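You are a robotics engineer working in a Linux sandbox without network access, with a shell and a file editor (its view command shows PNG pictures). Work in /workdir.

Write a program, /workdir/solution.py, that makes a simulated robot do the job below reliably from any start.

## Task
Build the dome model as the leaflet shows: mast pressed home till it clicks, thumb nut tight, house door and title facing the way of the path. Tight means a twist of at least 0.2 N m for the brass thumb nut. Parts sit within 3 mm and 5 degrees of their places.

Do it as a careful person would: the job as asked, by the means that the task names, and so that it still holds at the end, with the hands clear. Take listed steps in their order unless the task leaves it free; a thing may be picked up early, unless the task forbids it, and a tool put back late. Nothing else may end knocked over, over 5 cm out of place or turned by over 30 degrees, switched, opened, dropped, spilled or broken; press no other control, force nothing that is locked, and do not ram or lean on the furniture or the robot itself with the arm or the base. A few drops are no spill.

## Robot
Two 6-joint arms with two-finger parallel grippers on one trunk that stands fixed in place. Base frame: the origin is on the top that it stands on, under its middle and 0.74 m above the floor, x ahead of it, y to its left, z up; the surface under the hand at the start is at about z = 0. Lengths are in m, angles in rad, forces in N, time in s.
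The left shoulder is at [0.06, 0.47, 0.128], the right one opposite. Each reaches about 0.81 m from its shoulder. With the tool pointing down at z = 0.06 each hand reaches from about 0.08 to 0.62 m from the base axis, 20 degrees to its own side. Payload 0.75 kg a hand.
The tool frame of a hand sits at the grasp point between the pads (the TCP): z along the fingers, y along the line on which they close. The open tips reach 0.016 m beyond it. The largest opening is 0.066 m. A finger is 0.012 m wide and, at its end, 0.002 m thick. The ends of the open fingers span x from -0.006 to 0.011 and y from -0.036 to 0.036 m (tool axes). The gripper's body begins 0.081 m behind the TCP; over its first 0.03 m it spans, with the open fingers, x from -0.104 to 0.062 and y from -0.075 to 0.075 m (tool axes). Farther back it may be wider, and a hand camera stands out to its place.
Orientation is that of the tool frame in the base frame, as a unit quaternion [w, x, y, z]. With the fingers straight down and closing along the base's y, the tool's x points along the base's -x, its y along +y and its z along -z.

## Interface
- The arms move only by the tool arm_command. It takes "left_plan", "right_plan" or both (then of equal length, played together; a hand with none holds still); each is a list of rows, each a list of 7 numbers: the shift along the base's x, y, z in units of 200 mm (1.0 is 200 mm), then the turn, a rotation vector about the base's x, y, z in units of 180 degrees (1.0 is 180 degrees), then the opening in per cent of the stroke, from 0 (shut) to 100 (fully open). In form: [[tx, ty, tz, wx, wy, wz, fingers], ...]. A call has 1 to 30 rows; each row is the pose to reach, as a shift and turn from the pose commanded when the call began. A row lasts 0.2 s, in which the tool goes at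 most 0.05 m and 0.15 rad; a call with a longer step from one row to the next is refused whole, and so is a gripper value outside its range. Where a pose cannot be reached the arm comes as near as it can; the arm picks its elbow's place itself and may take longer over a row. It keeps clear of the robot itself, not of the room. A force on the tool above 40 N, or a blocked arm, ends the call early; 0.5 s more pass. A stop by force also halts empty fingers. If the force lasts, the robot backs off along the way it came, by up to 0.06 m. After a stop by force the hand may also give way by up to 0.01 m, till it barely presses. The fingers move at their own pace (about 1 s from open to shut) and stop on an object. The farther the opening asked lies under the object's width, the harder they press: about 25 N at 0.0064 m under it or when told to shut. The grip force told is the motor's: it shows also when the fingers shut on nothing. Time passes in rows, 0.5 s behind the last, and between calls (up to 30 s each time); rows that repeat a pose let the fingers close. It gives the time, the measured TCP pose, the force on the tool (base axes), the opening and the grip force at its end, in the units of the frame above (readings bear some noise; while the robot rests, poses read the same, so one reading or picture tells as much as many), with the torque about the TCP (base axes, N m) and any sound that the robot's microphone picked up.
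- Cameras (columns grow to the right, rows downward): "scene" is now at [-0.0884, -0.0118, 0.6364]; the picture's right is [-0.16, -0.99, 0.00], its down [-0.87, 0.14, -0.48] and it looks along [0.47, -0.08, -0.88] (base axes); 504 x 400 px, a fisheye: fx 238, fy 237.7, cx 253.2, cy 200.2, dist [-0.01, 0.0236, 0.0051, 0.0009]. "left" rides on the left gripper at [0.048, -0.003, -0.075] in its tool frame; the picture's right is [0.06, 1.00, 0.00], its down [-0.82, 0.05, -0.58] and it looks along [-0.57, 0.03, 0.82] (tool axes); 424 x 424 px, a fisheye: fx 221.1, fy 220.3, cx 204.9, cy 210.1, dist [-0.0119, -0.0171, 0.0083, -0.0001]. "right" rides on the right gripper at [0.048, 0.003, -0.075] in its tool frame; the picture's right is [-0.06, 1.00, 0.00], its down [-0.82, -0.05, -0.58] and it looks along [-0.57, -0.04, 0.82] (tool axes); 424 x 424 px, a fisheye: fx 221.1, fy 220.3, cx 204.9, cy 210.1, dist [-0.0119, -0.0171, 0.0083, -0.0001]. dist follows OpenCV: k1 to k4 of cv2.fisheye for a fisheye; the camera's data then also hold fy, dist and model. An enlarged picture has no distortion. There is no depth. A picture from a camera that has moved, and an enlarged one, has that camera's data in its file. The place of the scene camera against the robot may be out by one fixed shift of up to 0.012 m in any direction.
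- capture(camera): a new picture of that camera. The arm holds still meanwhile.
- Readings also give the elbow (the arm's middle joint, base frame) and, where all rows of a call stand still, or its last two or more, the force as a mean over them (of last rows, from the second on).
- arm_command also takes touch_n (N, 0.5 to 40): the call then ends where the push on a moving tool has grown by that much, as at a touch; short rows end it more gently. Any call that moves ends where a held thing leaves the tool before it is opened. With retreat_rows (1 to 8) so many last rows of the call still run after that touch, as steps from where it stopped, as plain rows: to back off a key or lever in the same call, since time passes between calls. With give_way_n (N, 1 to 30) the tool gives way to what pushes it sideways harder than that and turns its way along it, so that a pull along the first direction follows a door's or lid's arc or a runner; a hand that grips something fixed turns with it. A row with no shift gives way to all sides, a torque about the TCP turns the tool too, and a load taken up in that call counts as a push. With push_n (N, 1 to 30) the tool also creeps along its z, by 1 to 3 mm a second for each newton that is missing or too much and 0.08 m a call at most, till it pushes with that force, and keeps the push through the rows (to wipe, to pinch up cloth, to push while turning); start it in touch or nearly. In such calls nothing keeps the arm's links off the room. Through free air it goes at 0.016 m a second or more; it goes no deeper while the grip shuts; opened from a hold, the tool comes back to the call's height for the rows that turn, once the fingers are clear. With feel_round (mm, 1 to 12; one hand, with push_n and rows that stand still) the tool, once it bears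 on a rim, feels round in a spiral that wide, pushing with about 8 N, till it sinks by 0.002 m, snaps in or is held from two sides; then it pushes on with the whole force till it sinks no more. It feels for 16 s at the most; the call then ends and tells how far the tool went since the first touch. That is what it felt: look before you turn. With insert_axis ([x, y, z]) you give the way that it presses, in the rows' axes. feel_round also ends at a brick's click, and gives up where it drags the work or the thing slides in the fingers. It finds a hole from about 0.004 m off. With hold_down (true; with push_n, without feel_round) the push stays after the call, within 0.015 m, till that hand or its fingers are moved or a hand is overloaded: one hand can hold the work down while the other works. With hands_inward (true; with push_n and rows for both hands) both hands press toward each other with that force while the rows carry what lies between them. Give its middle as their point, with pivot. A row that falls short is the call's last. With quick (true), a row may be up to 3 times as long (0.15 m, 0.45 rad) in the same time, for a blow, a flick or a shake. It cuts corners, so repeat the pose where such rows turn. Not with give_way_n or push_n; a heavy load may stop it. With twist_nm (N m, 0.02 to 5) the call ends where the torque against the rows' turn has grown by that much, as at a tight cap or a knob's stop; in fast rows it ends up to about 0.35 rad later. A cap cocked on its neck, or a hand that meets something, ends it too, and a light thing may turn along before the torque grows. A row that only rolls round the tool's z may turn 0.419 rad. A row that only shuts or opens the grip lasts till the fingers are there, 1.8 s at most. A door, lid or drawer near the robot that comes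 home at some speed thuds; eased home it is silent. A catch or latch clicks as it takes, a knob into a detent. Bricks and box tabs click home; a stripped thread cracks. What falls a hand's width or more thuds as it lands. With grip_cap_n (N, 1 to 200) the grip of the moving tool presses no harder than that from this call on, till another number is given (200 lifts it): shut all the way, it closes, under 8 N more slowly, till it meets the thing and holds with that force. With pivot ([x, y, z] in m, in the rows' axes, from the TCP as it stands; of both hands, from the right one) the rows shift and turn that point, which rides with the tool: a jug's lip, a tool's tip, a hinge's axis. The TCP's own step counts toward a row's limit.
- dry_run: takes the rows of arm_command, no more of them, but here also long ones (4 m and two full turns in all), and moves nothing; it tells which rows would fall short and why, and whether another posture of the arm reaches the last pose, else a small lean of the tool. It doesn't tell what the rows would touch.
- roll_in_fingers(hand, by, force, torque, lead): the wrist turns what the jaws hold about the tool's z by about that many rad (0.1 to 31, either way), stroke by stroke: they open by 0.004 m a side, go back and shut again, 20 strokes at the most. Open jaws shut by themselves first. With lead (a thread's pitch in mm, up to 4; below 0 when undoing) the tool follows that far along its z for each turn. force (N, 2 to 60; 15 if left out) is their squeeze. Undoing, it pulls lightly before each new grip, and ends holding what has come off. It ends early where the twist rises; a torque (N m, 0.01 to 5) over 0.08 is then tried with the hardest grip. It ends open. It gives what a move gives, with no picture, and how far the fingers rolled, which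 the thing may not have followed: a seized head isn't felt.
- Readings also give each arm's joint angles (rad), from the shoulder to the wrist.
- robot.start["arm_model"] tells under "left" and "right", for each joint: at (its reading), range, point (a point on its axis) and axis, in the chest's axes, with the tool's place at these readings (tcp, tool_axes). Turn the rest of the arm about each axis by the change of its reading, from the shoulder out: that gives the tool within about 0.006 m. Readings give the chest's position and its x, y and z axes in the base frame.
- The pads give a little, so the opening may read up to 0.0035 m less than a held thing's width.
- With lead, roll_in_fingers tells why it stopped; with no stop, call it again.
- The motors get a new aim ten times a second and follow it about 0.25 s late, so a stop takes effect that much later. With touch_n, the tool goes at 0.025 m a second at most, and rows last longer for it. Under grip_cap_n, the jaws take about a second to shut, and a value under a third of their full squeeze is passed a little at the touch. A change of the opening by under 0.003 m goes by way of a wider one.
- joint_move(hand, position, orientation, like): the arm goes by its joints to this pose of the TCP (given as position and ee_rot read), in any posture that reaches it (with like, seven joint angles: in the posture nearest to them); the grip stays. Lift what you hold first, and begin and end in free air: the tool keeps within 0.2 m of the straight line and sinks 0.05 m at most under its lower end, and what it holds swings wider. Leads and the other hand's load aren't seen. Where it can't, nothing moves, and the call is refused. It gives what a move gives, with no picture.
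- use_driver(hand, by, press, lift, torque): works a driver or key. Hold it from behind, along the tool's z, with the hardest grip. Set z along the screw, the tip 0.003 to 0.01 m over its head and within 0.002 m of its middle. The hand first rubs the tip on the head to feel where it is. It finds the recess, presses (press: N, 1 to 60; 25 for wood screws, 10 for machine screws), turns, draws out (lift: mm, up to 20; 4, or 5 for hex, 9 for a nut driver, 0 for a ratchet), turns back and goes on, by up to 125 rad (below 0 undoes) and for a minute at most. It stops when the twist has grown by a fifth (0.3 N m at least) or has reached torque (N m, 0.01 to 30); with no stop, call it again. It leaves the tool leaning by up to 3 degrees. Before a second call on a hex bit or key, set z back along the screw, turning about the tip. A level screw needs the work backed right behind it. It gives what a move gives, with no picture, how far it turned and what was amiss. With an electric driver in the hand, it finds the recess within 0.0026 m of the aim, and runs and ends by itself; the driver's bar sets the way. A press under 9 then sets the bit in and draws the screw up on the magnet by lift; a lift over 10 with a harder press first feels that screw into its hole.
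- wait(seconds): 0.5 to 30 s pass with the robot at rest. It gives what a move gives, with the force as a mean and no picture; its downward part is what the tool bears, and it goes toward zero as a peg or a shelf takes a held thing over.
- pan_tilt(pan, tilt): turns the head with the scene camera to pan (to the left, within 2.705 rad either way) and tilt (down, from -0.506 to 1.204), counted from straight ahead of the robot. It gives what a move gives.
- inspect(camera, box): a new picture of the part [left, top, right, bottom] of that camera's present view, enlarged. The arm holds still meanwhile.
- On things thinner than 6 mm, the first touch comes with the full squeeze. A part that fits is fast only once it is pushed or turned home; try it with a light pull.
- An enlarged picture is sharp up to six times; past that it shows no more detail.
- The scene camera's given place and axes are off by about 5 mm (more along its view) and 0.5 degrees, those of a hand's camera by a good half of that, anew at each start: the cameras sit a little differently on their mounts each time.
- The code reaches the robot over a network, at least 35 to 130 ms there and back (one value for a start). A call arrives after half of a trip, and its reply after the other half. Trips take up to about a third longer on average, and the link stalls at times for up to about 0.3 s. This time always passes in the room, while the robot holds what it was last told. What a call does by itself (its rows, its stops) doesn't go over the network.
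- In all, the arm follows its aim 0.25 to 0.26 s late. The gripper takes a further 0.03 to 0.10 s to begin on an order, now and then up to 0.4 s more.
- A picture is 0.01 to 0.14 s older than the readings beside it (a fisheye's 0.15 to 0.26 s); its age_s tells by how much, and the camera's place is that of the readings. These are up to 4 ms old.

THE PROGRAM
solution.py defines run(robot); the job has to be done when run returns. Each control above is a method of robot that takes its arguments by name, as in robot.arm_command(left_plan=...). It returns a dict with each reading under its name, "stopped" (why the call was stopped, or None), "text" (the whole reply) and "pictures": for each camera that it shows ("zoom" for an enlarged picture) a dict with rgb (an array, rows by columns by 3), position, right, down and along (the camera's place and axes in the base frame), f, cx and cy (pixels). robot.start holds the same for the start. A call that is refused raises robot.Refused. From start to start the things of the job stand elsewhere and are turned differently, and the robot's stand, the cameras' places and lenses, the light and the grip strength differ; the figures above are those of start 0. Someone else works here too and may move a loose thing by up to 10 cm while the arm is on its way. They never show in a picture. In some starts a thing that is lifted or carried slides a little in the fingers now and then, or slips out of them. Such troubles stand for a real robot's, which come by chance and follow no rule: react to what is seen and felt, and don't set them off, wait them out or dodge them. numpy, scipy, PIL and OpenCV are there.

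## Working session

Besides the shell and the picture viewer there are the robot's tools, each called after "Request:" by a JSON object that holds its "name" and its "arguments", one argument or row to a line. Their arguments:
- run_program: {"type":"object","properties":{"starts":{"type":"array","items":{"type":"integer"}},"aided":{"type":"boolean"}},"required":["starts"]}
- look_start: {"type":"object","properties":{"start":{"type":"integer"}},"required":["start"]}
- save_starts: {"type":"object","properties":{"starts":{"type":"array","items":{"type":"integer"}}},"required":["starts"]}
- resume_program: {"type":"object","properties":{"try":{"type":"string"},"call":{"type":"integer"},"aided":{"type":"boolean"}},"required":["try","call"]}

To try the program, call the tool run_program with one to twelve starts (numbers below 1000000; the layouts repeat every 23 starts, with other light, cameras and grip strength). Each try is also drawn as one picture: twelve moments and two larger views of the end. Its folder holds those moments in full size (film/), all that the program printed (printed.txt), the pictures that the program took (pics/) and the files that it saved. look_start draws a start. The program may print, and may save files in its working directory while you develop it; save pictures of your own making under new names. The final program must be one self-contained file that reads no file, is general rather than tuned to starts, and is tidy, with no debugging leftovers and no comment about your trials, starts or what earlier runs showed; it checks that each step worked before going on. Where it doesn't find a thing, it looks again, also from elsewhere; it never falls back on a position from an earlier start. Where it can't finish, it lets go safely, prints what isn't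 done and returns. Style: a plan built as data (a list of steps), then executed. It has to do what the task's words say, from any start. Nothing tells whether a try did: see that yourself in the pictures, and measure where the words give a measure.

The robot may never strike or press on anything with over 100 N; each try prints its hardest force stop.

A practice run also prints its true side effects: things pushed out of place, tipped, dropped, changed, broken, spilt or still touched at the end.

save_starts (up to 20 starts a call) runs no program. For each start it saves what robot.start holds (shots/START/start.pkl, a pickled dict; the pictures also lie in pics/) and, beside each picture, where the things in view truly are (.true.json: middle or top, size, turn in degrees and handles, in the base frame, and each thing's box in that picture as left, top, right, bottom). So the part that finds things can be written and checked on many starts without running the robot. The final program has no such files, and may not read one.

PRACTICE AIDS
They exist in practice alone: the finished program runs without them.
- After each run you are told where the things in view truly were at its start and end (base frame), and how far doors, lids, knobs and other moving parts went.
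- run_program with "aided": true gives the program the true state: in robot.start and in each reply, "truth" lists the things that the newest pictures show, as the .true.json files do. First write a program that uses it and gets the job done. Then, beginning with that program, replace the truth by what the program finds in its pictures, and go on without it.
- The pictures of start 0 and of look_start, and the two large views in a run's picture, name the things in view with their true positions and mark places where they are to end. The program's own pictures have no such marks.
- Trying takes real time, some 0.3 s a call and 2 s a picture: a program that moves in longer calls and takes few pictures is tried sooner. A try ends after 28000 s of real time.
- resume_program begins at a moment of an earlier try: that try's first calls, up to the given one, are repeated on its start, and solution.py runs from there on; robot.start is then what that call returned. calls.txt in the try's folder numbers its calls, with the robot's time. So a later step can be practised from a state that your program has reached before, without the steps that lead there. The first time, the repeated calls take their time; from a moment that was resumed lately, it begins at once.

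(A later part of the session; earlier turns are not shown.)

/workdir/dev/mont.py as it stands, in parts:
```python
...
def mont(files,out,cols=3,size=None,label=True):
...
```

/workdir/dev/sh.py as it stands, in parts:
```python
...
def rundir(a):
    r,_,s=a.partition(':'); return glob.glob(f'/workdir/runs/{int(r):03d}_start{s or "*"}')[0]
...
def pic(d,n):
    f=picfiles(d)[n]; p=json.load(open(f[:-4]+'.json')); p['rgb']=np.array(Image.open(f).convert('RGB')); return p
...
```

Request:
{"name": "run_program", "arguments": {
  "starts": [11,0,6,13],
  "aided": true
}}

```text
start 11: the program ran to its end; ended at 1390 s after 1033 calls; force stops 0; side effects: none; picture: runs/020_start11/film.png
truly, at the start (base frame, m): site board middle [0.32, -0.076, 0.018], turned 176.0 degrees; plywood rib middle [0.245, 0.163, 0.074], turned -80.0 degrees; plywood rib middle [0.278, 0.169, 0.074], turned -80.0 degrees; plywood rib middle [0.312, 0.175, 0.074], turned -80.0 degrees; plywood rib middle [0.345, 0.181, 0.074], turned -80.0 degrees; plywood rib middle [0.379, 0.187, 0.074], turned -80.0 degrees; plywood rib middle [0.412, 0.193, 0.074], turned -80.0 degrees; plywood rib middle [0.445, 0.199, 0.074], turned -80.0 degrees; plywood rib middle [0.479, 0.205, 0.074], turned -80.0 degrees; green model tree middle [0.209, 0.342, 0.038], turned 44.0 degrees; green model tree middle [0.301, 0.421, 0.038], turned 85.0 degrees; red model tree middle [0.531, 0.398, 0.038], turned 46.0 degrees; title plate middle [0.297, 0.317, 0.026], turned -89.0 degrees; model house middle [0.299, -0.344, 0.023], turned -92.0 degrees; crown hub middle [0.335, -0.533, 0.009], turned 45.0 degrees; clamp disc middle [0.258, -0.421, 0.004], turned -107.0 degrees
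truly, at the end (base frame, m): site board middle [0.319, -0.077, 0.018], turned 176.0 degrees; plywood rib middle [0.332, -0.135, 0.082], turned -71.0 degrees; plywood rib middle [0.377, -0.104, 0.098], turned -26.0 degrees; plywood rib middle [0.289, -0.127, 0.081], turned -116.0 degrees; plywood rib middle [0.374, -0.066, 0.079], turned 19.0 degrees; plywood rib middle [0.262, -0.091, 0.082], turned -161.0 degrees; plywood rib middle [0.342, -0.023, 0.082], turned 62.0 degrees; plywood rib middle [0.263, -0.048, 0.1], turned 158.0 degrees; plywood rib middle [0.296, -0.018, 0.085], turned 108.0 degrees; green model tree middle [0.209, 0.342, 0.038], turned 44.0 degrees; green model tree middle [0.301, 0.421, 0.038], turned 85.0 degrees; red model tree middle [0.531, 0.398, 0.038], turned 46.0 degrees; title plate middle [0.297, 0.318, 0.026], turned -89.0 degrees; model house middle [0.322, -0.027, 0.043], turned 176.0 degrees; crown hub middle [0.318, -0.082, 0.157], turned 176.0 degrees; clamp disc middle [0.318, -0.085, 0.17], turned -57.0 degrees
Stopped: no grasp takes the nut to its place. Not done: nut, ring, title, red tree, green tree 1, green tree 2.

start 0: the program ran to its end; ended at 917 s after 850 calls; force stops 0; side effects: none; picture: runs/020_start0/film.png
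truly, at the start (base frame, m): site board middle [0.285, -0.021, 0.018], turned -173.0 degrees; plywood rib middle [0.159, 0.22, 0.074], turned -92.0 degrees; plywood rib middle [0.193, 0.219, 0.074], turned -92.0 degrees; plywood rib middle [0.227, 0.218, 0.074], turned -92.0 degrees; plywood rib middle [0.261, 0.217, 0.074], turned -92.0 degrees; plywood rib middle [0.295, 0.216, 0.074], turned -92.0 degrees; plywood rib middle [0.329, 0.214, 0.074], turned -92.0 degrees; plywood rib middle [0.363, 0.213, 0.074], turned -92.0 degrees; plywood rib middle [0.397, 0.212, 0.074], turned -92.0 degrees; green model tree middle [0.232, 0.434, 0.038], turned 17.0 degrees; green model tree middle [0.061, 0.242, 0.038], turned 51.0 degrees; red model tree middle [0.486, 0.427, 0.038], turned 133.0 degrees; title plate middle [0.2, 0.335, 0.026], turned -90.0 degrees; model house middle [0.263, -0.48, 0.023], turned -171.0 degrees; crown hub middle [0.112, -0.226, 0.009], turned 94.0 degrees; clamp disc middle [0.215, -0.22, 0.004], turned -76.0 degrees
truly, at the end (base frame, m): site board middle [0.285, -0.021, 0.018], turned -173.0 degrees; plywood rib middle [0.317, -0.076, 0.085], turned -61.0 degrees; plywood rib middle [0.269, -0.082, 0.085], turned -106.0 degrees; plywood rib middle [0.346, -0.038, 0.085], turned -16.0 degrees; plywood rib middle [0.23, -0.051, 0.085], turned -151.0 degrees; plywood rib middle [0.34, 0.01, 0.085], turned 29.0 degrees; plywood rib middle [0.225, -0.004, 0.085], turned 165.0 degrees; plywood rib middle [0.302, 0.04, 0.085], turned 74.0 degrees; plywood rib middle [0.254, 0.034, 0.085], turned 119.0 degrees; green model tree middle [0.232, 0.434, 0.038], turned 17.0 degrees; green model tree middle [0.061, 0.242, 0.038], turned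 51.0 degrees; red model tree middle [0.486, 0.427, 0.038], turned 133.0 degrees; title plate middle [0.2, 0.335, 0.026], turned -90.0 degrees; model house middle [0.279, 0.029, 0.043], turned -173.0 degrees; crown hub middle [0.285, -0.021, 0.142], turned 97.0 degrees; clamp disc middle [0.286, -0.02, 0.155], turned -129.0 degrees
Stopped: the nut is not where it was. Not done: nut, ring, title, red tree, green tree 1, green tree 2.

start 6: the program ran to its end; ended at 790 s after 815 calls; force stops 0; side effects: none; picture: runs/020_start6/film.png
truly, at the start (base frame, m): site board middle [0.35, 0.016, 0.018], turned -84.0 degrees; plywood rib middle [0.179, 0.272, 0.074], turned -93.0 degrees; plywood rib middle [0.213, 0.27, 0.074], turned -93.0 degrees; plywood rib middle [0.247, 0.268, 0.074], turned -93.0 degrees; plywood rib middle [0.281, 0.266, 0.074], turned -93.0 degrees; plywood rib middle [0.315, 0.264, 0.074], turned -93.0 degrees; plywood rib middle [0.349, 0.263, 0.074], turned -93.0 degrees; plywood rib middle [0.383, 0.261, 0.074], turned -93.0 degrees; plywood rib middle [0.417, 0.259, 0.074], turned -93.0 degrees; green model tree middle [0.161, 0.377, 0.038], turned -63.0 degrees; green model tree middle [0.25, 0.468, 0.038], turned 177.0 degrees; red model tree middle [0.326, 0.517, 0.038], turned 25.0 degrees; title plate middle [0.255, 0.38, 0.026], turned -89.0 degrees; model house middle [0.183, -0.348, 0.023], turned -139.0 degrees; crown hub middle [0.11, -0.232, 0.009], turned -28.0 degrees; clamp disc middle [0.242, -0.228, 0.004], turned -46.0 degrees
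truly, at the end (base frame, m): site board middle [0.35, 0.016, 0.018], turned -84.0 degrees; plywood rib middle [0.379, -0.04, 0.085], turned -62.0 degrees; plywood rib middle [0.41, -0.003, 0.085], turned -17.0 degrees; plywood rib middle [0.331, -0.044, 0.085], turned -107.0 degrees; plywood rib middle [0.405, 0.046, 0.085], turned 28.0 degrees; plywood rib middle [0.294, -0.014, 0.085], turned -152.0 degrees; plywood rib middle [0.368, 0.076, 0.085], turned 73.0 degrees; plywood rib middle [0.289, 0.034, 0.085], turned 163.0 degrees; plywood rib middle [0.32, 0.071, 0.085], turned 118.0 degrees; green model tree middle [0.161, 0.377, 0.038], turned -63.0 degrees; green model tree middle [0.25, 0.468, 0.038], turned 177.0 degrees; red model tree middle [0.326, 0.517, 0.038], turned 25.0 degrees; title plate middle [0.254, 0.381, 0.026], turned -89.0 degrees; model house middle [0.3, 0.011, 0.043], turned -84.0 degrees; crown hub middle [0.35, 0.016, 0.142], turned -84.0 degrees; clamp disc middle [0.349, 0.015, 0.155], turned 0.0 degrees
Stopped: no grasp takes the nut to its place. Not done: nut, ring, title, red tree, green tree 1, green tree 2.

start 13: the program ran to its end; ended at 1441 s after 1288 calls; force stops 0; side effects: none; picture: runs/020_start13/film.png
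truly, at the start (base frame, m): site board middle [0.297, -0.057, 0.018], turned -90.0 degrees; plywood rib middle [0.275, 0.221, 0.074], turned -95.0 degrees; plywood rib middle [0.309, 0.218, 0.074], turned -95.0 degrees; plywood rib middle [0.342, 0.215, 0.074], turned -95.0 degrees; plywood rib middle [0.376, 0.212, 0.074], turned -95.0 degrees; plywood rib middle [0.41, 0.208, 0.074], turned -95.0 degrees; plywood rib middle [0.444, 0.205, 0.074], turned -95.0 degrees; plywood rib middle [0.478, 0.202, 0.074], turned -95.0 degrees; plywood rib middle [0.512, 0.199, 0.074], turned -95.0 degrees; green model tree middle [0.163, 0.148, 0.038], turned 95.0 degrees; green model tree middle [0.147, 0.31, 0.038], turned 119.0 degrees; red model tree middle [0.492, 0.411, 0.038], turned -18.0 degrees; title plate middle [0.255, 0.336, 0.026], turned -91.0 degrees; model house middle [0.201, -0.48, 0.023], turned -31.0 degrees; crown hub middle [0.138, -0.269, 0.009], turned 114.0 degrees; clamp disc middle [0.279, -0.425, 0.004], turned -167.0 degrees
truly, at the end (base frame, m): site board middle [0.295, -0.055, 0.018], turned -89.0 degrees; plywood rib middle [0.319, -0.114, 0.085], turned -66.0 degrees; plywood rib middle [0.353, -0.079, 0.085], turned -21.0 degrees; plywood rib middle [0.271, -0.114, 0.085], turned -111.0 degrees; plywood rib middle [0.04, -0.196, 0.009], turned 61.0 degrees; plywood rib middle [0.237, -0.08, 0.085], turned -157.0 degrees; plywood rib middle [0.318, 0.003, 0.085], turned 69.0 degrees; plywood rib middle [0.236, -0.032, 0.085], turned 159.0 degrees; plywood rib middle [0.27, 0.002, 0.085], turned 114.0 degrees; green model tree middle [0.163, 0.148, 0.038], turned 95.0 degrees; green model tree middle [0.147, 0.31, 0.038], turned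 119.0 degrees; red model tree middle [0.492, 0.411, 0.038], turned -18.0 degrees; title plate middle [0.256, 0.337, 0.026], turned -91.0 degrees; model house middle [0.245, -0.056, 0.043], turned -89.0 degrees; crown hub middle [0.295, -0.056, 0.142], turned 179.0 degrees; clamp disc middle [0.294, -0.056, 0.155], turned 95.0 degrees
Stopped: the fingers have missed the nut. Not done: nut, ring, title, red tree, green tree 1, green tree 2.
```

```bash
cd /workdir/dev && python tr.py 20 | cut -c1-420
```

```text
== 020_start0

25 house 0.09 r0r0 L2.3 L2.6 L0.8 C16>0.5/0.8 shut43.0 L2.1 L4.1 L1.6 L1.1 L0.6 C10>0.2/1.1 lower(0.5,z0.1,0.7d) |75 front [218.5 176.5] check(0.5,z0.0,0.4d)
75 mast 0.08 l10l10 L1.7 L0.2 C21>-0.2/0.8 shut13.0 L0.4 L0.5 C25>1.5/1.0 |121 heard: snap C25>0.7/1.0 lower(0.1,z-0.3,0.7d) check(0.1,z-0.0,0.1d)
131 hub 0.19 r0r0 L0.4 L0.6 C20>-0.1/0.4 shut54.9 L3.5T L2.9T L0.6 C41>0.1/1.0 lower(0.4,z-0.1,1.0d) check(0.2,z-0.1,0.2d)
191 rib 1 1.26 r30r30 L6.2 L1.4 L1.2 L1.6 L0.8 C16>0.2/1.0 shut5.3 L2.0T L2.2T L1.2 L1.0 L1.3 L0.7 C16>-0.7/1.4 lower(0.9,z-0.4,0.2d) check(0.7,z-0.2,0.4d)
246 rib 2 1.36 l20l20 L1.0 L1.0 C20>0.1/0.9 shut5.3 L1.7T L1.7T L1.5T L0.5 C17>-0.7/1.0 lower(0.3,z-0.5,0.5d) check(0.5,z-0.3,0.4d)
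299 rib 3 1.47 l20l20 L2.1 L1.0 C20>-0.4/0.9 shut5.3 L2.1T L1.7T L0.9 L0.4 C18>-0.6/0.9 lower(0.2,z-0.8,0.3d) check(0.1,z-0.8,0.5d)
355 rib 4 1.41 r45r45 L6.0 L2.5 L0.6 C16>-0.1/1.3 shut5.4 L3.0T L2.6 L0.6 C17>0.3/3.2 lower(0.7,z-0.5,0.4d) check(0.5,z-0.5,0.4d)
408 rib 5 1.03 l10l10 L1.0 L0.4 C21>0.0/0.7 shut5.4 L1.1T L2.1T L1.0 L0.4 C16>-0.2/1.2 lower(0.2,z-0.6,0.3d) check(0.6,z-0.4,0.6d)
466 rib 6 0.21 l0l0 L0.8 L3.6 L0.5 C18>-0.3/0.9 shut5.4 L3.7 L1.6T L0.6 C16>-0.1/1.7 lower(0.6,z-0.7,0.3d) check(0.8,z-0.4,0.4d)
518 rib 7 0.19 l0l0 L1.4 L3.1 L0.3 C17>0.1/0.9 shut5.4 L2.7T L2.1T L0.7 L0.6 C18>-0.2/2.0 lower(0.6,z-0.5,0.9d) check(0.9,z-0.4,1.4d)
571 rib 8 0.1 l0l0 L1.4 L2.3 L0.5 C21>0.6/1.0 shut5.5 L0.9T L1.5T L0.5 C17>0.2/2.0 lower(0.7,z-0.0,0.4d) check(1.0,z-0.5,0.3d)
624 disc 1.1 r10r10 L0.5 L0.1 C20>0.0/0.4 shut50.9 L0.6 L1.9 L0.4 C21>0.1/1.3 lower(0.7,z-0.1,0.1d) check(0.4,z0.0,0.3d)
676 nut 1.45 r0r0 L1.7 L2.2 L0.8 C17>-0.1/0.8 shut25.9 F703(0.57) L4.1 L0.8 L0.5 C16>13.0/1.5 lower(1.3,z13.0,0.8d) |717 >> roll_in_fingers fingers rolled: 3.456 | strokes: 3 | stopped: the grip shut on nothing |717 rolled [2.7 -0.2 7.6] the grip shut on nothing F721!(0.19) F721!(0.31) |721 TROUBLE the nut has not stayed where it was put F731!(0.22) {nut 0.29/0.16} {nut 0.27/0.24} {nut 0.26/0.24} {nut 0.37/0.22}
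738 nut 1.03 r5r0 F743!(0.21) F743!(0.31) |743 TROUBLE the nut is not where it was F752!(0.19) {nut 0.29/0.24} {nut 0.13/0.20} {nut 0.27/0.23} {nut 0.47/0.22}
759 nut 1.03 r5r0 F764!(0.19) F764!(0.29) |764 TROUBLE the nut is not where it was F773!(0.19) {nut 0.20/0.24} {nut 0.09/0.20} {nut 0.48/0.22} {nut 0.25/0.23}
780 nut 1.05 r5r0 F785!(0.18) F785!(0.21) |785 TROUBLE the nut is not where it was F794!(0.21) {nut 0.14/0.16} {nut 0.23/0.23} {nut 0.31/0.22} {nut 0.27/0.23}
801 nut 1.05 r5r0 F806!(0.24) F806!(0.25) |806 TROUBLE the nut is not where it was F815!(0.20) {nut 0.29/0.24} {nut 0.24/0.24} {nut 0.32/0.22} {nut 0.34/0.18}
822 nut 1.03 r5r0 F827!(0.21) F827!(0.29) |827 TROUBLE the nut is not where it was F836!(0.21) {nut 0.27/0.24} {nut 0.25/0.24} {nut 0.32/0.21} {nut 0.11/0.15}
843 nut 1.03 r5r0 F848!(0.20) F848!(0.29) |848 TROUBLE the nut is not where it was |850 real 998 cpu 97
== 020_start11

25 house 0.15 r0r0 F31!(0.06) F31!(0.08) |31 TROUBLE the house is not where it was F40!(0.00) {house 0.94/0.78}
47 house 0.18 r0r0 L1.2 L0.8 C20>0.2/1.2 shut42.9 L4.8 L1.2 L1.6 L1.7 L1.7 L1.3 L1.3 L0.8 C11>0.2/1.3 lower(0.6,z0.1,0.8d) |101 front [123. 183.5] check(0.6,z0.1,179.9d)
101 house 0.17 r0r0 L2.6 L2.4T L0.2 C19>0.7/0.8 shut42.9 L2.2 L6.4T L0.9 L0.6 C9>-0.2/1.1 lower(0.6,z-0.2,0.6d) |149 front [215. 166.] check(0.5,z-0.2,0.3d)
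149 mast 0.39 l20l20 L2.2 L1.7 L0.8 C17>0.2/1.2 shut12.9 L0.4 L2.8 L2.2T L1.3 L0.8 C21>1.7/1.2 lower(0.6,z1.3,0.2d) |202 heard: snap check(0.1,z-0.0,0.1d)
208 hub 0.2 r0r0 L0.6 L3.8 L0.4 C18>-0.0/0.7 shut54.5 L3.7 L1.9 L0.5 C40>-0.1/0.9 lower(0.5,z-0.1,0.5d) check(0.5,z-0.2,0.1d)
271 rib 1 0.65 r30r30 L0.4 L1.9 L1.0 C16>-0.6/1.4 shut5.6 L1.5 L1.8 L1.5T L1.3 L0.7 C17>-0.3/2.3 lower(0.7,z-0.8,0.3d) check(0.9,z-0.0,0.3d)
324 rib 2 1.3 r30r30 L4.7 L0.4 C20>0.6/1.3 shut5.3 L1.9 L2.2 L0.5 C17>-0.8/1.1 lower(0.9,z-0.7,1.0d) check(0.8,z-0.4,0.4d)
373 rib 3 2.43 l0l0@6 r0r0 L2.6 L4.0 L1.6 L0.5 C18>0.4/1.0 shut5.3 L2.8T L1.4T L0.9 L0.9 L1.4 L1.6 L0.9 C15>0.1/1.3 lower(0.6,z-0.1,0.2d) check(0.7,z-0.3,0.7d)
431 rib 3 0.17 r10r10 L2.9 L0.2 C20>0.6/1.0 shut5.3 L1.0 L3.2T L1.8 L1.1 L1.1 L1.7 L1.3 C17>11.1/1.5 lower(1.3,z11.6,1.2d) L1.3 L5.9T L2.1T L1.7 L0.4 C16>-0.2/1.7 lower(1.0,z-0.5,0.5d) check(1.1,z-0.3,0.8d)
507 rib 4 2.5 l10l10@4 r10r10 L5.0 L1.0 C18>-0.5/0.9 shut5.3 L2.4T L2.5T L1.3 L0.4 C18>-0.1/1.0 lower(0.5,z-0.3,0.6d) check(0.9,z-0.5,0.8d)
563 rib 4 0.24 r10r10 L2.8 L1.4 L0.4 C18>-0.8/0.7 shut5.3 L3.3 L0.8 L0.6 C16>-0.7/1.3 lower(1.0,z-0.9,0.9d) check(1.2,z-0.7,1.4d)
621 rib 5 2.65 r60r60 L8.3 L0.5 C20>-0.1/1.3 shut5.3 L0.9T L3.6 L1.5 L1.1 L0.8 C15>-0.4/2.2 lower(0.6,z-0.9,1.3d) check(0.8,z-0.9,0.8d)
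674 rib 6 0.4 l10l10 L4.3 L1.8 L0.5 C15>-0.1/0.8 shut5.3 L2.6 L1.3 L0.7 L1.4 L1.2 L1.5T L0.8 C18>-0.1/0.9 lower(0.6,z-0.3,0.6d) check(0.8,z-0.1,0.7d)
735 rib 7 0.2 l10l10 L0.9 L0.6 C20>-0.0/0.9 shut5.3 L1.6 L3.7 L1.2 L0.7 C18>0.0/1.2 lower(0.8,z-0.8,0.8d) check(0.9,z-0.4,0.2d)
789 rib 8 0.11 l0l0 L1.3 L5.3 L1.0 C19>-0.2/0.9 shut5.3 L2.8 L1.0T L0.8 L0.4 C17>0.0/1.7 lower(0.7,z-0.2,0.4d) check(0.7,z-0.3,0.8d)
843 disc 1.1 r0r0 L1.5 L2.1 L0.8 C18>-0.2/0.6 shut48.2 L3.8 L2.2 L1.3 L1.3 L0.4 C23>-0.3/0.6 lower(0.3,z-0.3,0.2d) check(0.7,z-0.2,0.1d)
900 nut 1.12 r0r0 F905(0.56) F909(0.58) L1.0 L1.6 L0.1 C18>0.3/0.7 shut26.1 F925(0.56) F929(0.57) L5.2T L0.7 C12>11.7/0.6 lower(1.1,z9.2,4.5d) |937 >> roll_in_fingers fingers rolled: 2.67 | strokes: 5 |937 rolled [-1.1 1.5 8. ] None |938 >> roll_in_fingers fingers rolled: 0.995 | strokes: 3 |938 rolled [-3.4 0. 0.9] None |939 >> roll_in_fingers fingers rolled: 0.052 | strokes: 3 |939 rolled [-4.5 -1.2 -12.4] None |94
== 020_start13

24 house 0.46 r10r10 L1.2 L0.6 C20>13.8/0.7 |40 right hand out of reach, approached as far as the arm can: row 1 (row 1: the arm would meet the robot's body; short by 0.003 m and 0.0 rad) C20>13.7/0.7 shut35.1 L3.4 L4.3 L1.3 L1.3 L0.6 C11>-0.4/1.2 lower(1.0,z0.1,0.4d) |72 front [178. 139.] check(0.6,z-0.0,0.2d)
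72 mast 0.28 l20l20 L2.6 L0.2 C21>-0.1/1.0 shut13.0 L3.9 L3.9 L2.0 L0.9 L0.8 C21>3.4/1.1 |120 heard: snap C21>0.7/1.1 lower(0.3,z-0.1,0.4d) check(0.1,z-0.0,0.1d)
130 hub 0.18 r0r0 L0.8 L1.2 C20>0.1/1.4 shut54.5 L2.2 L3.6 L0.4 C38>-0.2/0.9 lower(0.3,z-0.2,0.7d) check(0.1,z-0.2,0.6d)
191 rib 1 1.42 r45r45 L7.5 L1.5 L0.3 C17>-0.0/1.2 shut5.4 L3.1 L3.9 L0.7 L0.7 C17>-0.8/3.0 lower(0.6,z-0.8,0.4d) check(0.6,z-0.4,0.6d)
241 rib 2 2.44 r45r45 L5.1 L1.0 C20>-0.2/1.2 shut5.4 L3.2T L5.6T L1.9T L1.1 L1.1 L1.1 L0.8 C18>7.4/1.3 lower(0.4,z7.5,1.6d) L2.3T L3.4T L0.8 L0.6 C16>-0.3/1.3 lower(0.6,z-0.6,0.6d) check(0.9,z-0.3,1.2d)
311 rib 3 2.24 l0l0@5 r0r0 L1.9 L1.6 L0.6 C17>0.2/0.7 shut5.4 L2.0T L2.1T L0.7 C19>-0.0/1.3 lower(0.1,z-0.2,0.5d) check(0.6,z-0.4,0.4d)
364 rib 3 0.05 r0r0 L2.3 L4.1 L0.7 C19>3.3/1.3 shut5.4 L1.2 L3.1 L2.0 L1.4T L0.6 C16>-0.6/1.7 lower(0.9,z-0.8,0.7d) check(0.8,z-0.1,0.8d)
421 rib 4 2.43 l0l0@4 r10r10 L3.9 L4.7 L1.6 L1.0 C18>-0.1/1.3 shut5.4 L3.1T L2.1T L1.5 L1.3 L0.7 C15>-0.0/1.2 lower(0.4,z-0.2,0.7d) check(0.4,z-0.4,0.4d)
477 rib 4 0.25 r10r10 L4.0 L0.7 C18>9.6/0.8 shut5.4 L1.7 L1.4 L0.6T L0.7T L1.0 L0.7 C16>10.1/1.7 lower(0.4,z10.4,1.6d) L3.5T L1.4T L1.8T L1.2 L0.7 C14>-1.0/2.5 lower(1.2,z-0.7,0.4d) check(0.5,z-0.5,0.8d)
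550 rib 5 2.74 r45r45 L8.6 L1.8 L0.7 C18>-0.8/1.0 shut5.1 L1.0 L1.2 L0.8 L0.7 C16>-0.5/1.3 lower(1.1,z-0.8,0.7d) check(0.9,z-0.7,0.5d)
602 rib 6 0.18 l10l10 L4.6 L1.6 L1.2 L1.0 C22>-0.5/1.0 shut5.4 L1.9T L1.5T L1.3 L0.8 L1.3 L1.2 L0.6 C18>-0.4/1.7 lower(0.6,z-0.4,0.3d) check(0.5,z-0.2,0.6d)
667 rib 7 0.18 l0l0 L0.8 L4.9 L0.8 C17>-0.2/1.0 shut5.4 L0.6 L1.2T L0.6 C17>-0.3/1.0 lower(0.6,z-0.7,0.4d) check(0.5,z-0.4,0.5d)
720 rib 8 0.15 l0l0 L1.8 L7.1 L0.5 C18>-0.6/1.1 shut5.4 L1.1 L1.8T L0.7 L0.8 C15>-0.4/1.0 lower(0.5,z-0.4,0.2d) check(0.8,z-0.2,0.9d)
772 disc 1.07 r0r0 L0.4 L1.1 C20>0.1/1.0 shut49.4 L3.3 L3.7 L0.6 C23>0.0/0.8 lower(0.5,z0.1,0.0d) check(0.6,z0.1,0.2d)
827 nut 1.2 r0r0 L2.8 L0.4 C20>0.2/1.1 shut25.7 F851(0.57) F855(0.58) L0.7T L5.4 L2.8 L0.4 C18>14.5/0.4 lower(0.7,z14.4,0.8d) F870(0.58) L2.8 L3.5 L0.8 L0.8 C14>14.2/0.9 lower(1.1,z14.5,0.9d) F884(0.44) L0.6 L3.3 L0.6 C15>14.8/0.6 F891(0.56) lower(0.9,z14.2,1.4d) |892 TROUBLE the nut does not go in
903 nut 4.13 r35r7@6 r0r0 L0.4 L1.4 C5>2.6/2.0 F920(0.57) lower(1.4,z3.6,1.8d) check(0.9,z3.0,2.5d)
926 nut 0.84 r0r0 L3.4 L0.5 C21>-0.7/0.8 shut25.7 L3.1T L1.3 L0.6 C16>14.9/1.1 lower(0.8,z14.7,1.2d) L2.2T L5.2T L1.2 L0.5 C15>14.5/0.3 lower(0.4,z14.2,0.3d) F981(0.59) L1.0 L2.3 L1.0 L0.1 C15>14.5/0.9 lower(0.6,z14.3,1.7d) |991 TROUBLE the nut does not go in
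1002 nut 4.2 r36r5@6 r0r0 |1004 stopped in row 2 (right hand): the held thing left the tool; the commanded pose is now the measured one |1004 TROUBLE the right arm was stopped: stopped in row 2 (right hand): the held thing left the tool; the commanded pose is now the measured one {nut 0.51/0.39} {nut 0.24/0.23} {nut 0.40/0.20} {nut 0.23/0.20} {nut 0.41/0.13} {nut 0.25/0.21} {nut 0.53/0.25} {nut 0.38/0.18} {nut 0.20/0
1140 nut 6.42 l45l45@6 r0r0 F1145!(0.39) F1145(0.46) F1149(0.47) L6.3 L2.1 L0.9 C17>4.8/2.3 shut24.6 |1163 TROUBLE the nut or its place is not where it was {nut 0.56/0.38} {nut 0.22/0.23} {nut 0.16/0.20} {nut 0.30/0.21}
1182 nut 1.51 r0r0 F1188(0.57) F1192(0.48) L0.8 L0.9 C20>-0.5/0.9 shut25.9 |1204 stopped in row 1 (right hand): the held thing left the tool; the commanded pose is now the measured one |1204 TROUBLE the right arm was stopped: stopped in row 1 (right hand): the held thing left the tool; the commanded pose is now the measured one {nut 0.75/0.61}
1219 nut 4.96 r10r10@4 r0r0 L2.5 L1.5 L1.4 L0.5 C16>-0.0/0.8 shut25.9 F1247(0.50) F1251(0.50) L0.3 L6.0 L0.9 C4>2.7/1.4 F1260(0.45) lower(2.0,z0.3,0.6d) check(2.0,z-0.2,0.4d)
1266 nut 1.2 r0r0 L4.0 L2.2 L0.8 C18>10.2/0.6 |1281 right hand out of reach, approached as far as the arm can: row 1 (row 1: the arm would meet the robot's body; short by 0.003 m and 0.0 rad) C18>9.4/0.7 shut12.2 |1283 TROUBLE the fingers have missed the nut |1288 real 1461 cpu 127
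== 020_start6
 {holder 0.32/0.45}
24 house 0.07 r0r0 L0.9 L1.3 L0.2 C18>13.2/0.8 |40 right hand out of reach, approached as far as the arm can: row 1 (row 1: the arm would meet the robot's body; short by 0.003 m and 0.0 rad) C18>13.1/0.8 shut43.0 L4.6 L3.8 L0.8 L1.1 L1.6 L0.9 C8>1.3/0.9 lower(0.3,z1.0,0.6d) |70 front [220. 164.] check(0.3,z0.1,0.5d)
70 mast 0.07 l10l10 L1.7 L1.2 L0.6 C17>0.7/0.8 shut12.8 L3.2 L4.3 L1.6 L2.1 L1.1 L0.6 C21>1.3/0.9 |118 heard: snap C21>-0.0/0.9 lower(0.0,z0.0,0.3d) check(0.1,z-0.0,0.1d)
128 hub 0.7 r20r20 L1.0 L0.3 C20>-0.2/1.3 shut54.7 L2.3 L4.6T L0.3 C41>0.1/1.0 lower(0.1,z-0.1,0.9d) check(0.1,z-0.0,0.5d)
188 rib 1 1.19 l20l20 G20 L0.7 L0.0 C20>-0.1/1.2 shut5.1 L4.2T L5.2T L0.4 C18>-0.3/1.0 lower(0.8,z-0.2,1.2d) check(0.7,z-0.6,1.2d)
240 rib 2 1.24 l20l20 G23 L0.9 L0.5 C21>0.6/0.9 shut5.1 L3.2T L3.9T L0.7 C17>-0.7/1.0 lower(0.4,z-0.8,0.6d) check(0.2,z-0.9,0.5d)
290 rib 3 1.26 l20l20 G21 L1.9 L0.5 C20>-0.6/0.7 shut5.1 L2.6T L5.3T L0.5 C15>-0.4/1.1 lower(0.3,z-0.3,1.3d) check(0.3,z-0.6,0.4d)
340 rib 4 0.95 l10l10 L0.5 L2.8 L0.2 C18>0.2/1.0 shut5.3 L3.0T L3.6T L0.4 C18>-0.5/1.1 lower(0.5,z-0.4,0.5d) check(1.0,z-0.5,0.7d)
394 rib 5 0.52 l0l0 L1.3 L3.1 L0.3 C17>0.1/1.0 shut5.4 L3.6T L5.2T L0.5 C16>-0.4/1.0 lower(0.3,z-0.3,0.8d) check(0.3,z-0.6,0.8d)
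445 rib 6 0.19 l0l0 L2.0 L2.6 L0.7 C17>-0.1/0.9 shut5.3 L3.4T L1.1T L0.3 C20>-0.4/2.0 lower(0.4,z-0.5,0.2d) check(0.3,z-0.6,0.9d)
497 rib 7 0.18 l0l0 L1.1 L3.5 L0.4 C16>0.1/0.9 shut5.3 L3.9 L0.9T L0.9 L0.5 C17>-0.2/2.0 lower(0.9,z-0.2,0.9d) check(1.2,z-0.3,1.0d)
550 rib 8 0.09 l0l0 L1.7 L4.3 L0.6 C17>0.6/0.9 shut5.4 L4.4T L1.3T L1.1 L0.6 C16>0.1/2.0 lower(0.8,z-0.1,0.2d) check(0.8,z-0.2,0.5d)
600 disc 1.3 r20r20 F612!(0.20) F612!(0.30) |612 TROUBLE the disc is not where it was F622!(0.00) {disc 0.40/0.53} {disc 0.41/0.43} {disc 0.41/0.55} {disc 0.38/0.54} {disc 0.93/0.65}
633 disc 1.32 r20r20 L0.6 L0.4 C21>0.4/0.8 shut47.0 |652 TROUBLE the fingers have missed the disc
667 disc 1.23 r20r20 L2.1 L0.7 C20>0.1/0.8 shut46.9 |687 TROUBLE the fingers have missed the disc
703 disc 1.26 r20r20 L2.4 L0.6 C20>0.4/0.8 shut50.2 L2.3 L1.0 L0.5 C19>0.1/1.0 lower(0.7,z-0.0,0.4d) check(0.7,z0.2,0.2d) |752 TROUBLE no grasp takes the nut to its place |765 TROUBLE no grasp takes the nut to its place |775 TROUBLE no grasp takes the nut to its place |785 TROUBLE no grasp takes the nut to its place |795 TROUBLE no grasp takes the nut to its place |805 TROUBLE no grasp takes the nut to its place |815
```

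```bash
cd /workdir/dev && python tr.py 20:0 676 722 -v | grep -v "creep\|line\|leg" | cut -c1-260; python sh.py 20:0 600 f684 f714 721 720 719
```

```text
== 020_start0
676 fit [674, 675, 676] disc:0.92 mast:0.84 board:0.93 rack:0.92 | left hand[-0. -0.1 -0.3 -0. 0.1 -0. ] right hand[0.5 0.3 0.5 0.2 0.1 -0. ] disc[0. -0.1 0.1 -0.2 -0.3 -0.3] mast[0. 0. -0. -0. 0. -0.] board[-0.3 -0.1 -0. -0. -0. 0. ]
676 check disc [0.3 -0.3 0. 0.3]
676 plan nut 1.45 [(0, 'r', 38, 0), (1, 'r', 38, 0)]
682 fit [680, 681, 682] nut:0.81 | left hand[-0.1 -0.1 0. -0.1 0.2 -0. ] right hand[0.2 -0.3 -0.4 0. 0. 0. ] nut[-0. -0.5 -0.2 0.9 -0.1 -0.5]
686 fit [684, 685, 686] nut:0.86 | left hand[0. 0. -0. -0. 0. -0.] right hand[0.2 -0.4 -0.4 0. 0. 0. ] nut[0.5 -0.9 -0.5 1. -0. -0.1]
696 shut nut 25.9 [-0.4 0.5 -1. -1.4 -0.7 -0.7]
697 plan nut 1.02 [(0, 'r', 76, 1), (1, 'r', 76, 1)]
703 fit [701, 702, 703] nut:0.57 mast:0.77 board:0.93 rack:0.89 | left hand[-0.1 -0.3 0. 0.1 -0. -0. ] right hand[-0.1 -0.4 -0.5 0.1 -0.2 -0. ] nut[-0.6 0.1 1.6 1.7 0.6 0.1] mast[0. 0. -0. 0. 0. -0.] board[0.2 0. -0. -0. 0. 0. ]
707 fit [705, 706, 707] nut:0.71 mast:0.86 board:0.92 rack:0.89 | left hand[0.2 0. 0.3 0. -0.1 -0.1] right hand[0.2 0.2 -0.1 0.1 -0.1 0. ] nut[-0.1 0.2 0.4 0.2 -0.7 0.2] mast[-0. 0. 0. -0. -0. -0.] board[-0.1 -0. -0. -0. -0. -0. ]
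716 fit [714, 715, 716] nut:0.75 mast:0.82 board:0.91 rack:0.91 | left hand[0.2 -0.1 0.1 0.1 -0. -0. ] right hand[0.2 -0.1 -0. 0. 0. 0. ] nut[-0.1 -0. -0. 0.5 0.2 0.2] mast[-0. 0. -0. -0. -0. -0.] board[0.3 0.1 0. -0. 0. 0. ]
716 lowered nut 13.0 [1.3 -0.3 13. 0.8]
717 >> roll_in_fingers fingers rolled: 3.456 | strokes: 3 | stopped: the grip shut on nothing
717 rolled [2.7 -0.2 7.6] the grip shut on nothing
721 fit [719, 720, 721] MISSED nut:0.19 mast:0.74 board:0.94 rack:0.84 | left hand[-0. -0. -0. 0. -0. 0.] right hand[-0.4 0.6 0.1 -0.1 -0.2 0. ] nut[0.1 0.1 1.3 0.1 -0.1 -0.1] mast[-0. -0. 0. 0. -0. 0.] board[0. 0. 0. -0. 0. -0.]
721 fit [719, 720, 721] MISSED nut:0.31 mast:0.78 board:0.94 rack:0.87 | left hand[-0. -0.1 0. 0. -0. 0. ] right hand[-0.6 0.5 0.1 -0.1 -0.1 0. ] nut[-2.7 1.5 3.1 -3.4 -0.7 -0. ] mast[-0. 0. 0. 0.2 -0.1 0. ] board[0.2 0. 0.2 -0. 0. -0
721 TROUBLE the nut has not stayed where it was put
```

View /workdir/v/a.png

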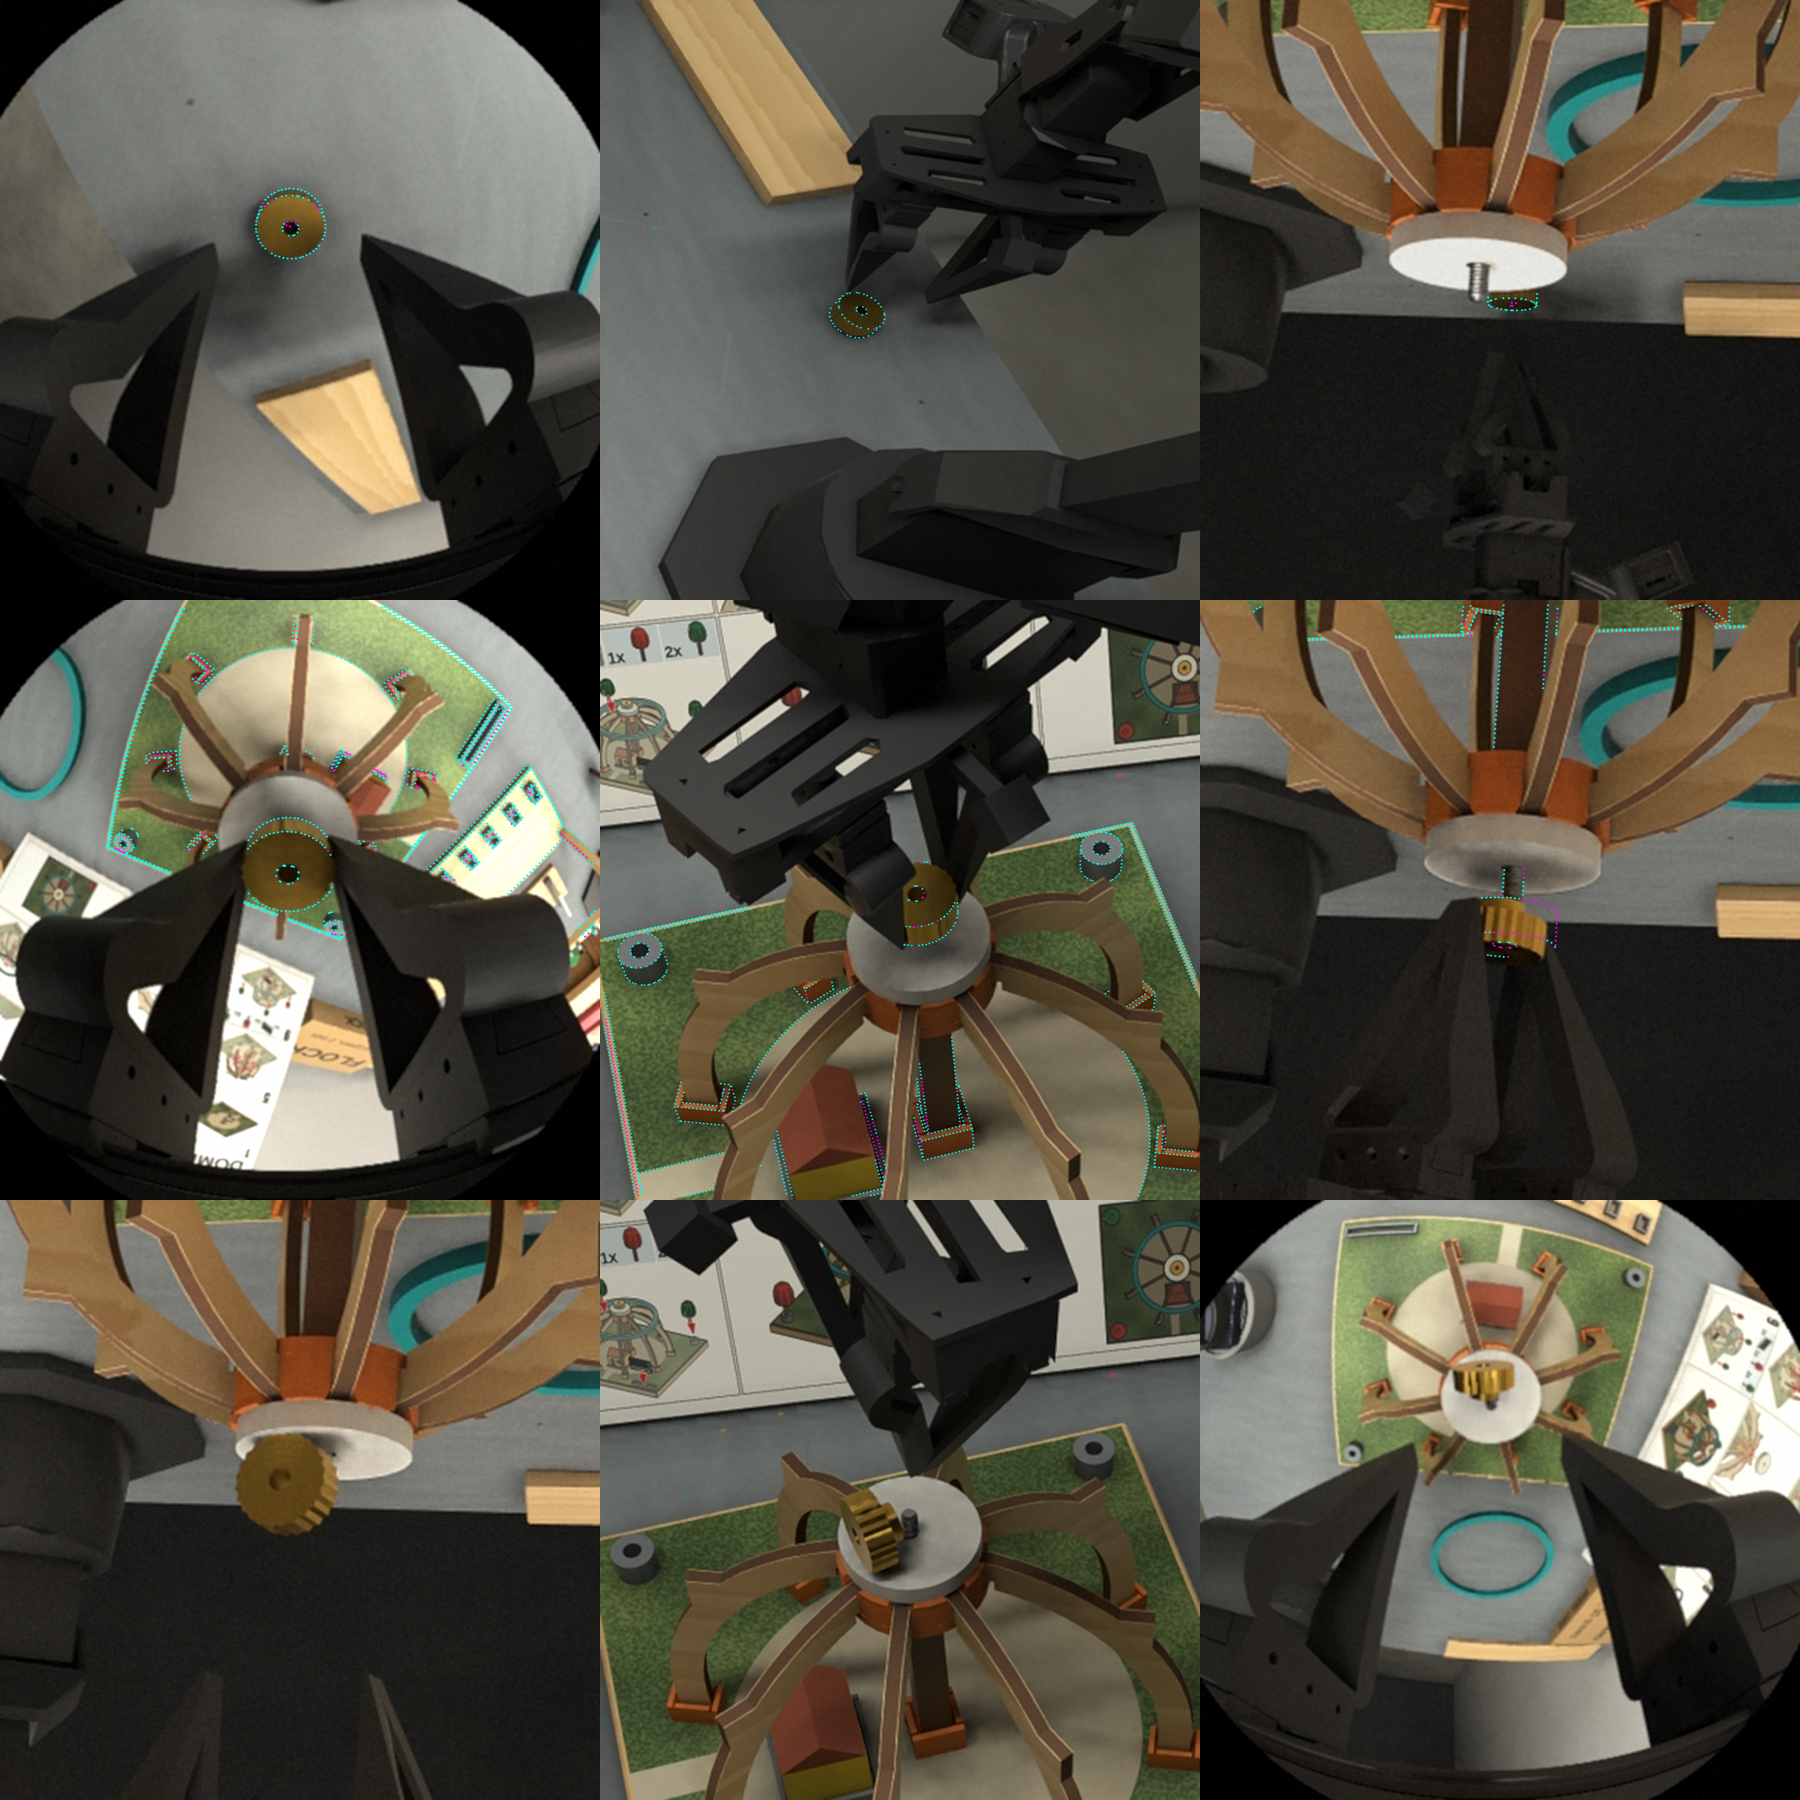

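```bash
cd /workdir/dev && cat > cr.py <<'E'
"""cr.py RUN:START SIZE n:x0,y0,x1,y1 (fractions %) ..."""
from sh import *
d=rundir(sys.argv[1]); size=int(sys.argv[2]); ims=[]
for a in sys.argv[3:]:
    n,_,box=a.partition(':'); im=pic(d,int(n))['rgb']; h,w=im.shape[:2]
    x0,y0,x1,y1=[float(x)/100 for x in box.split(',')] if box else (0,0,1,1)
    im=im[int(y0*h):int(y1*h),int(x0*w):int(x1*w)]; im=(255*(im/255.)**0.7).astype(np.uint8)
    ims.append(cv2.resize(im,(size,size),interpolation=cv2.INTER_CUBIC))
mont(ims,'/workdir/v/a.png',max(1,min(1600//size,4)),size)
E
python cr.py 20:0 400 716:35,38,67,70 720:33,40,65,72 721:0,28,32,60 719:38,22,58,42 715:38,35,68,65 714:35,30,62,57 703:35,38,70,73 707:35,38,67,70
```

```text
(no output)
```

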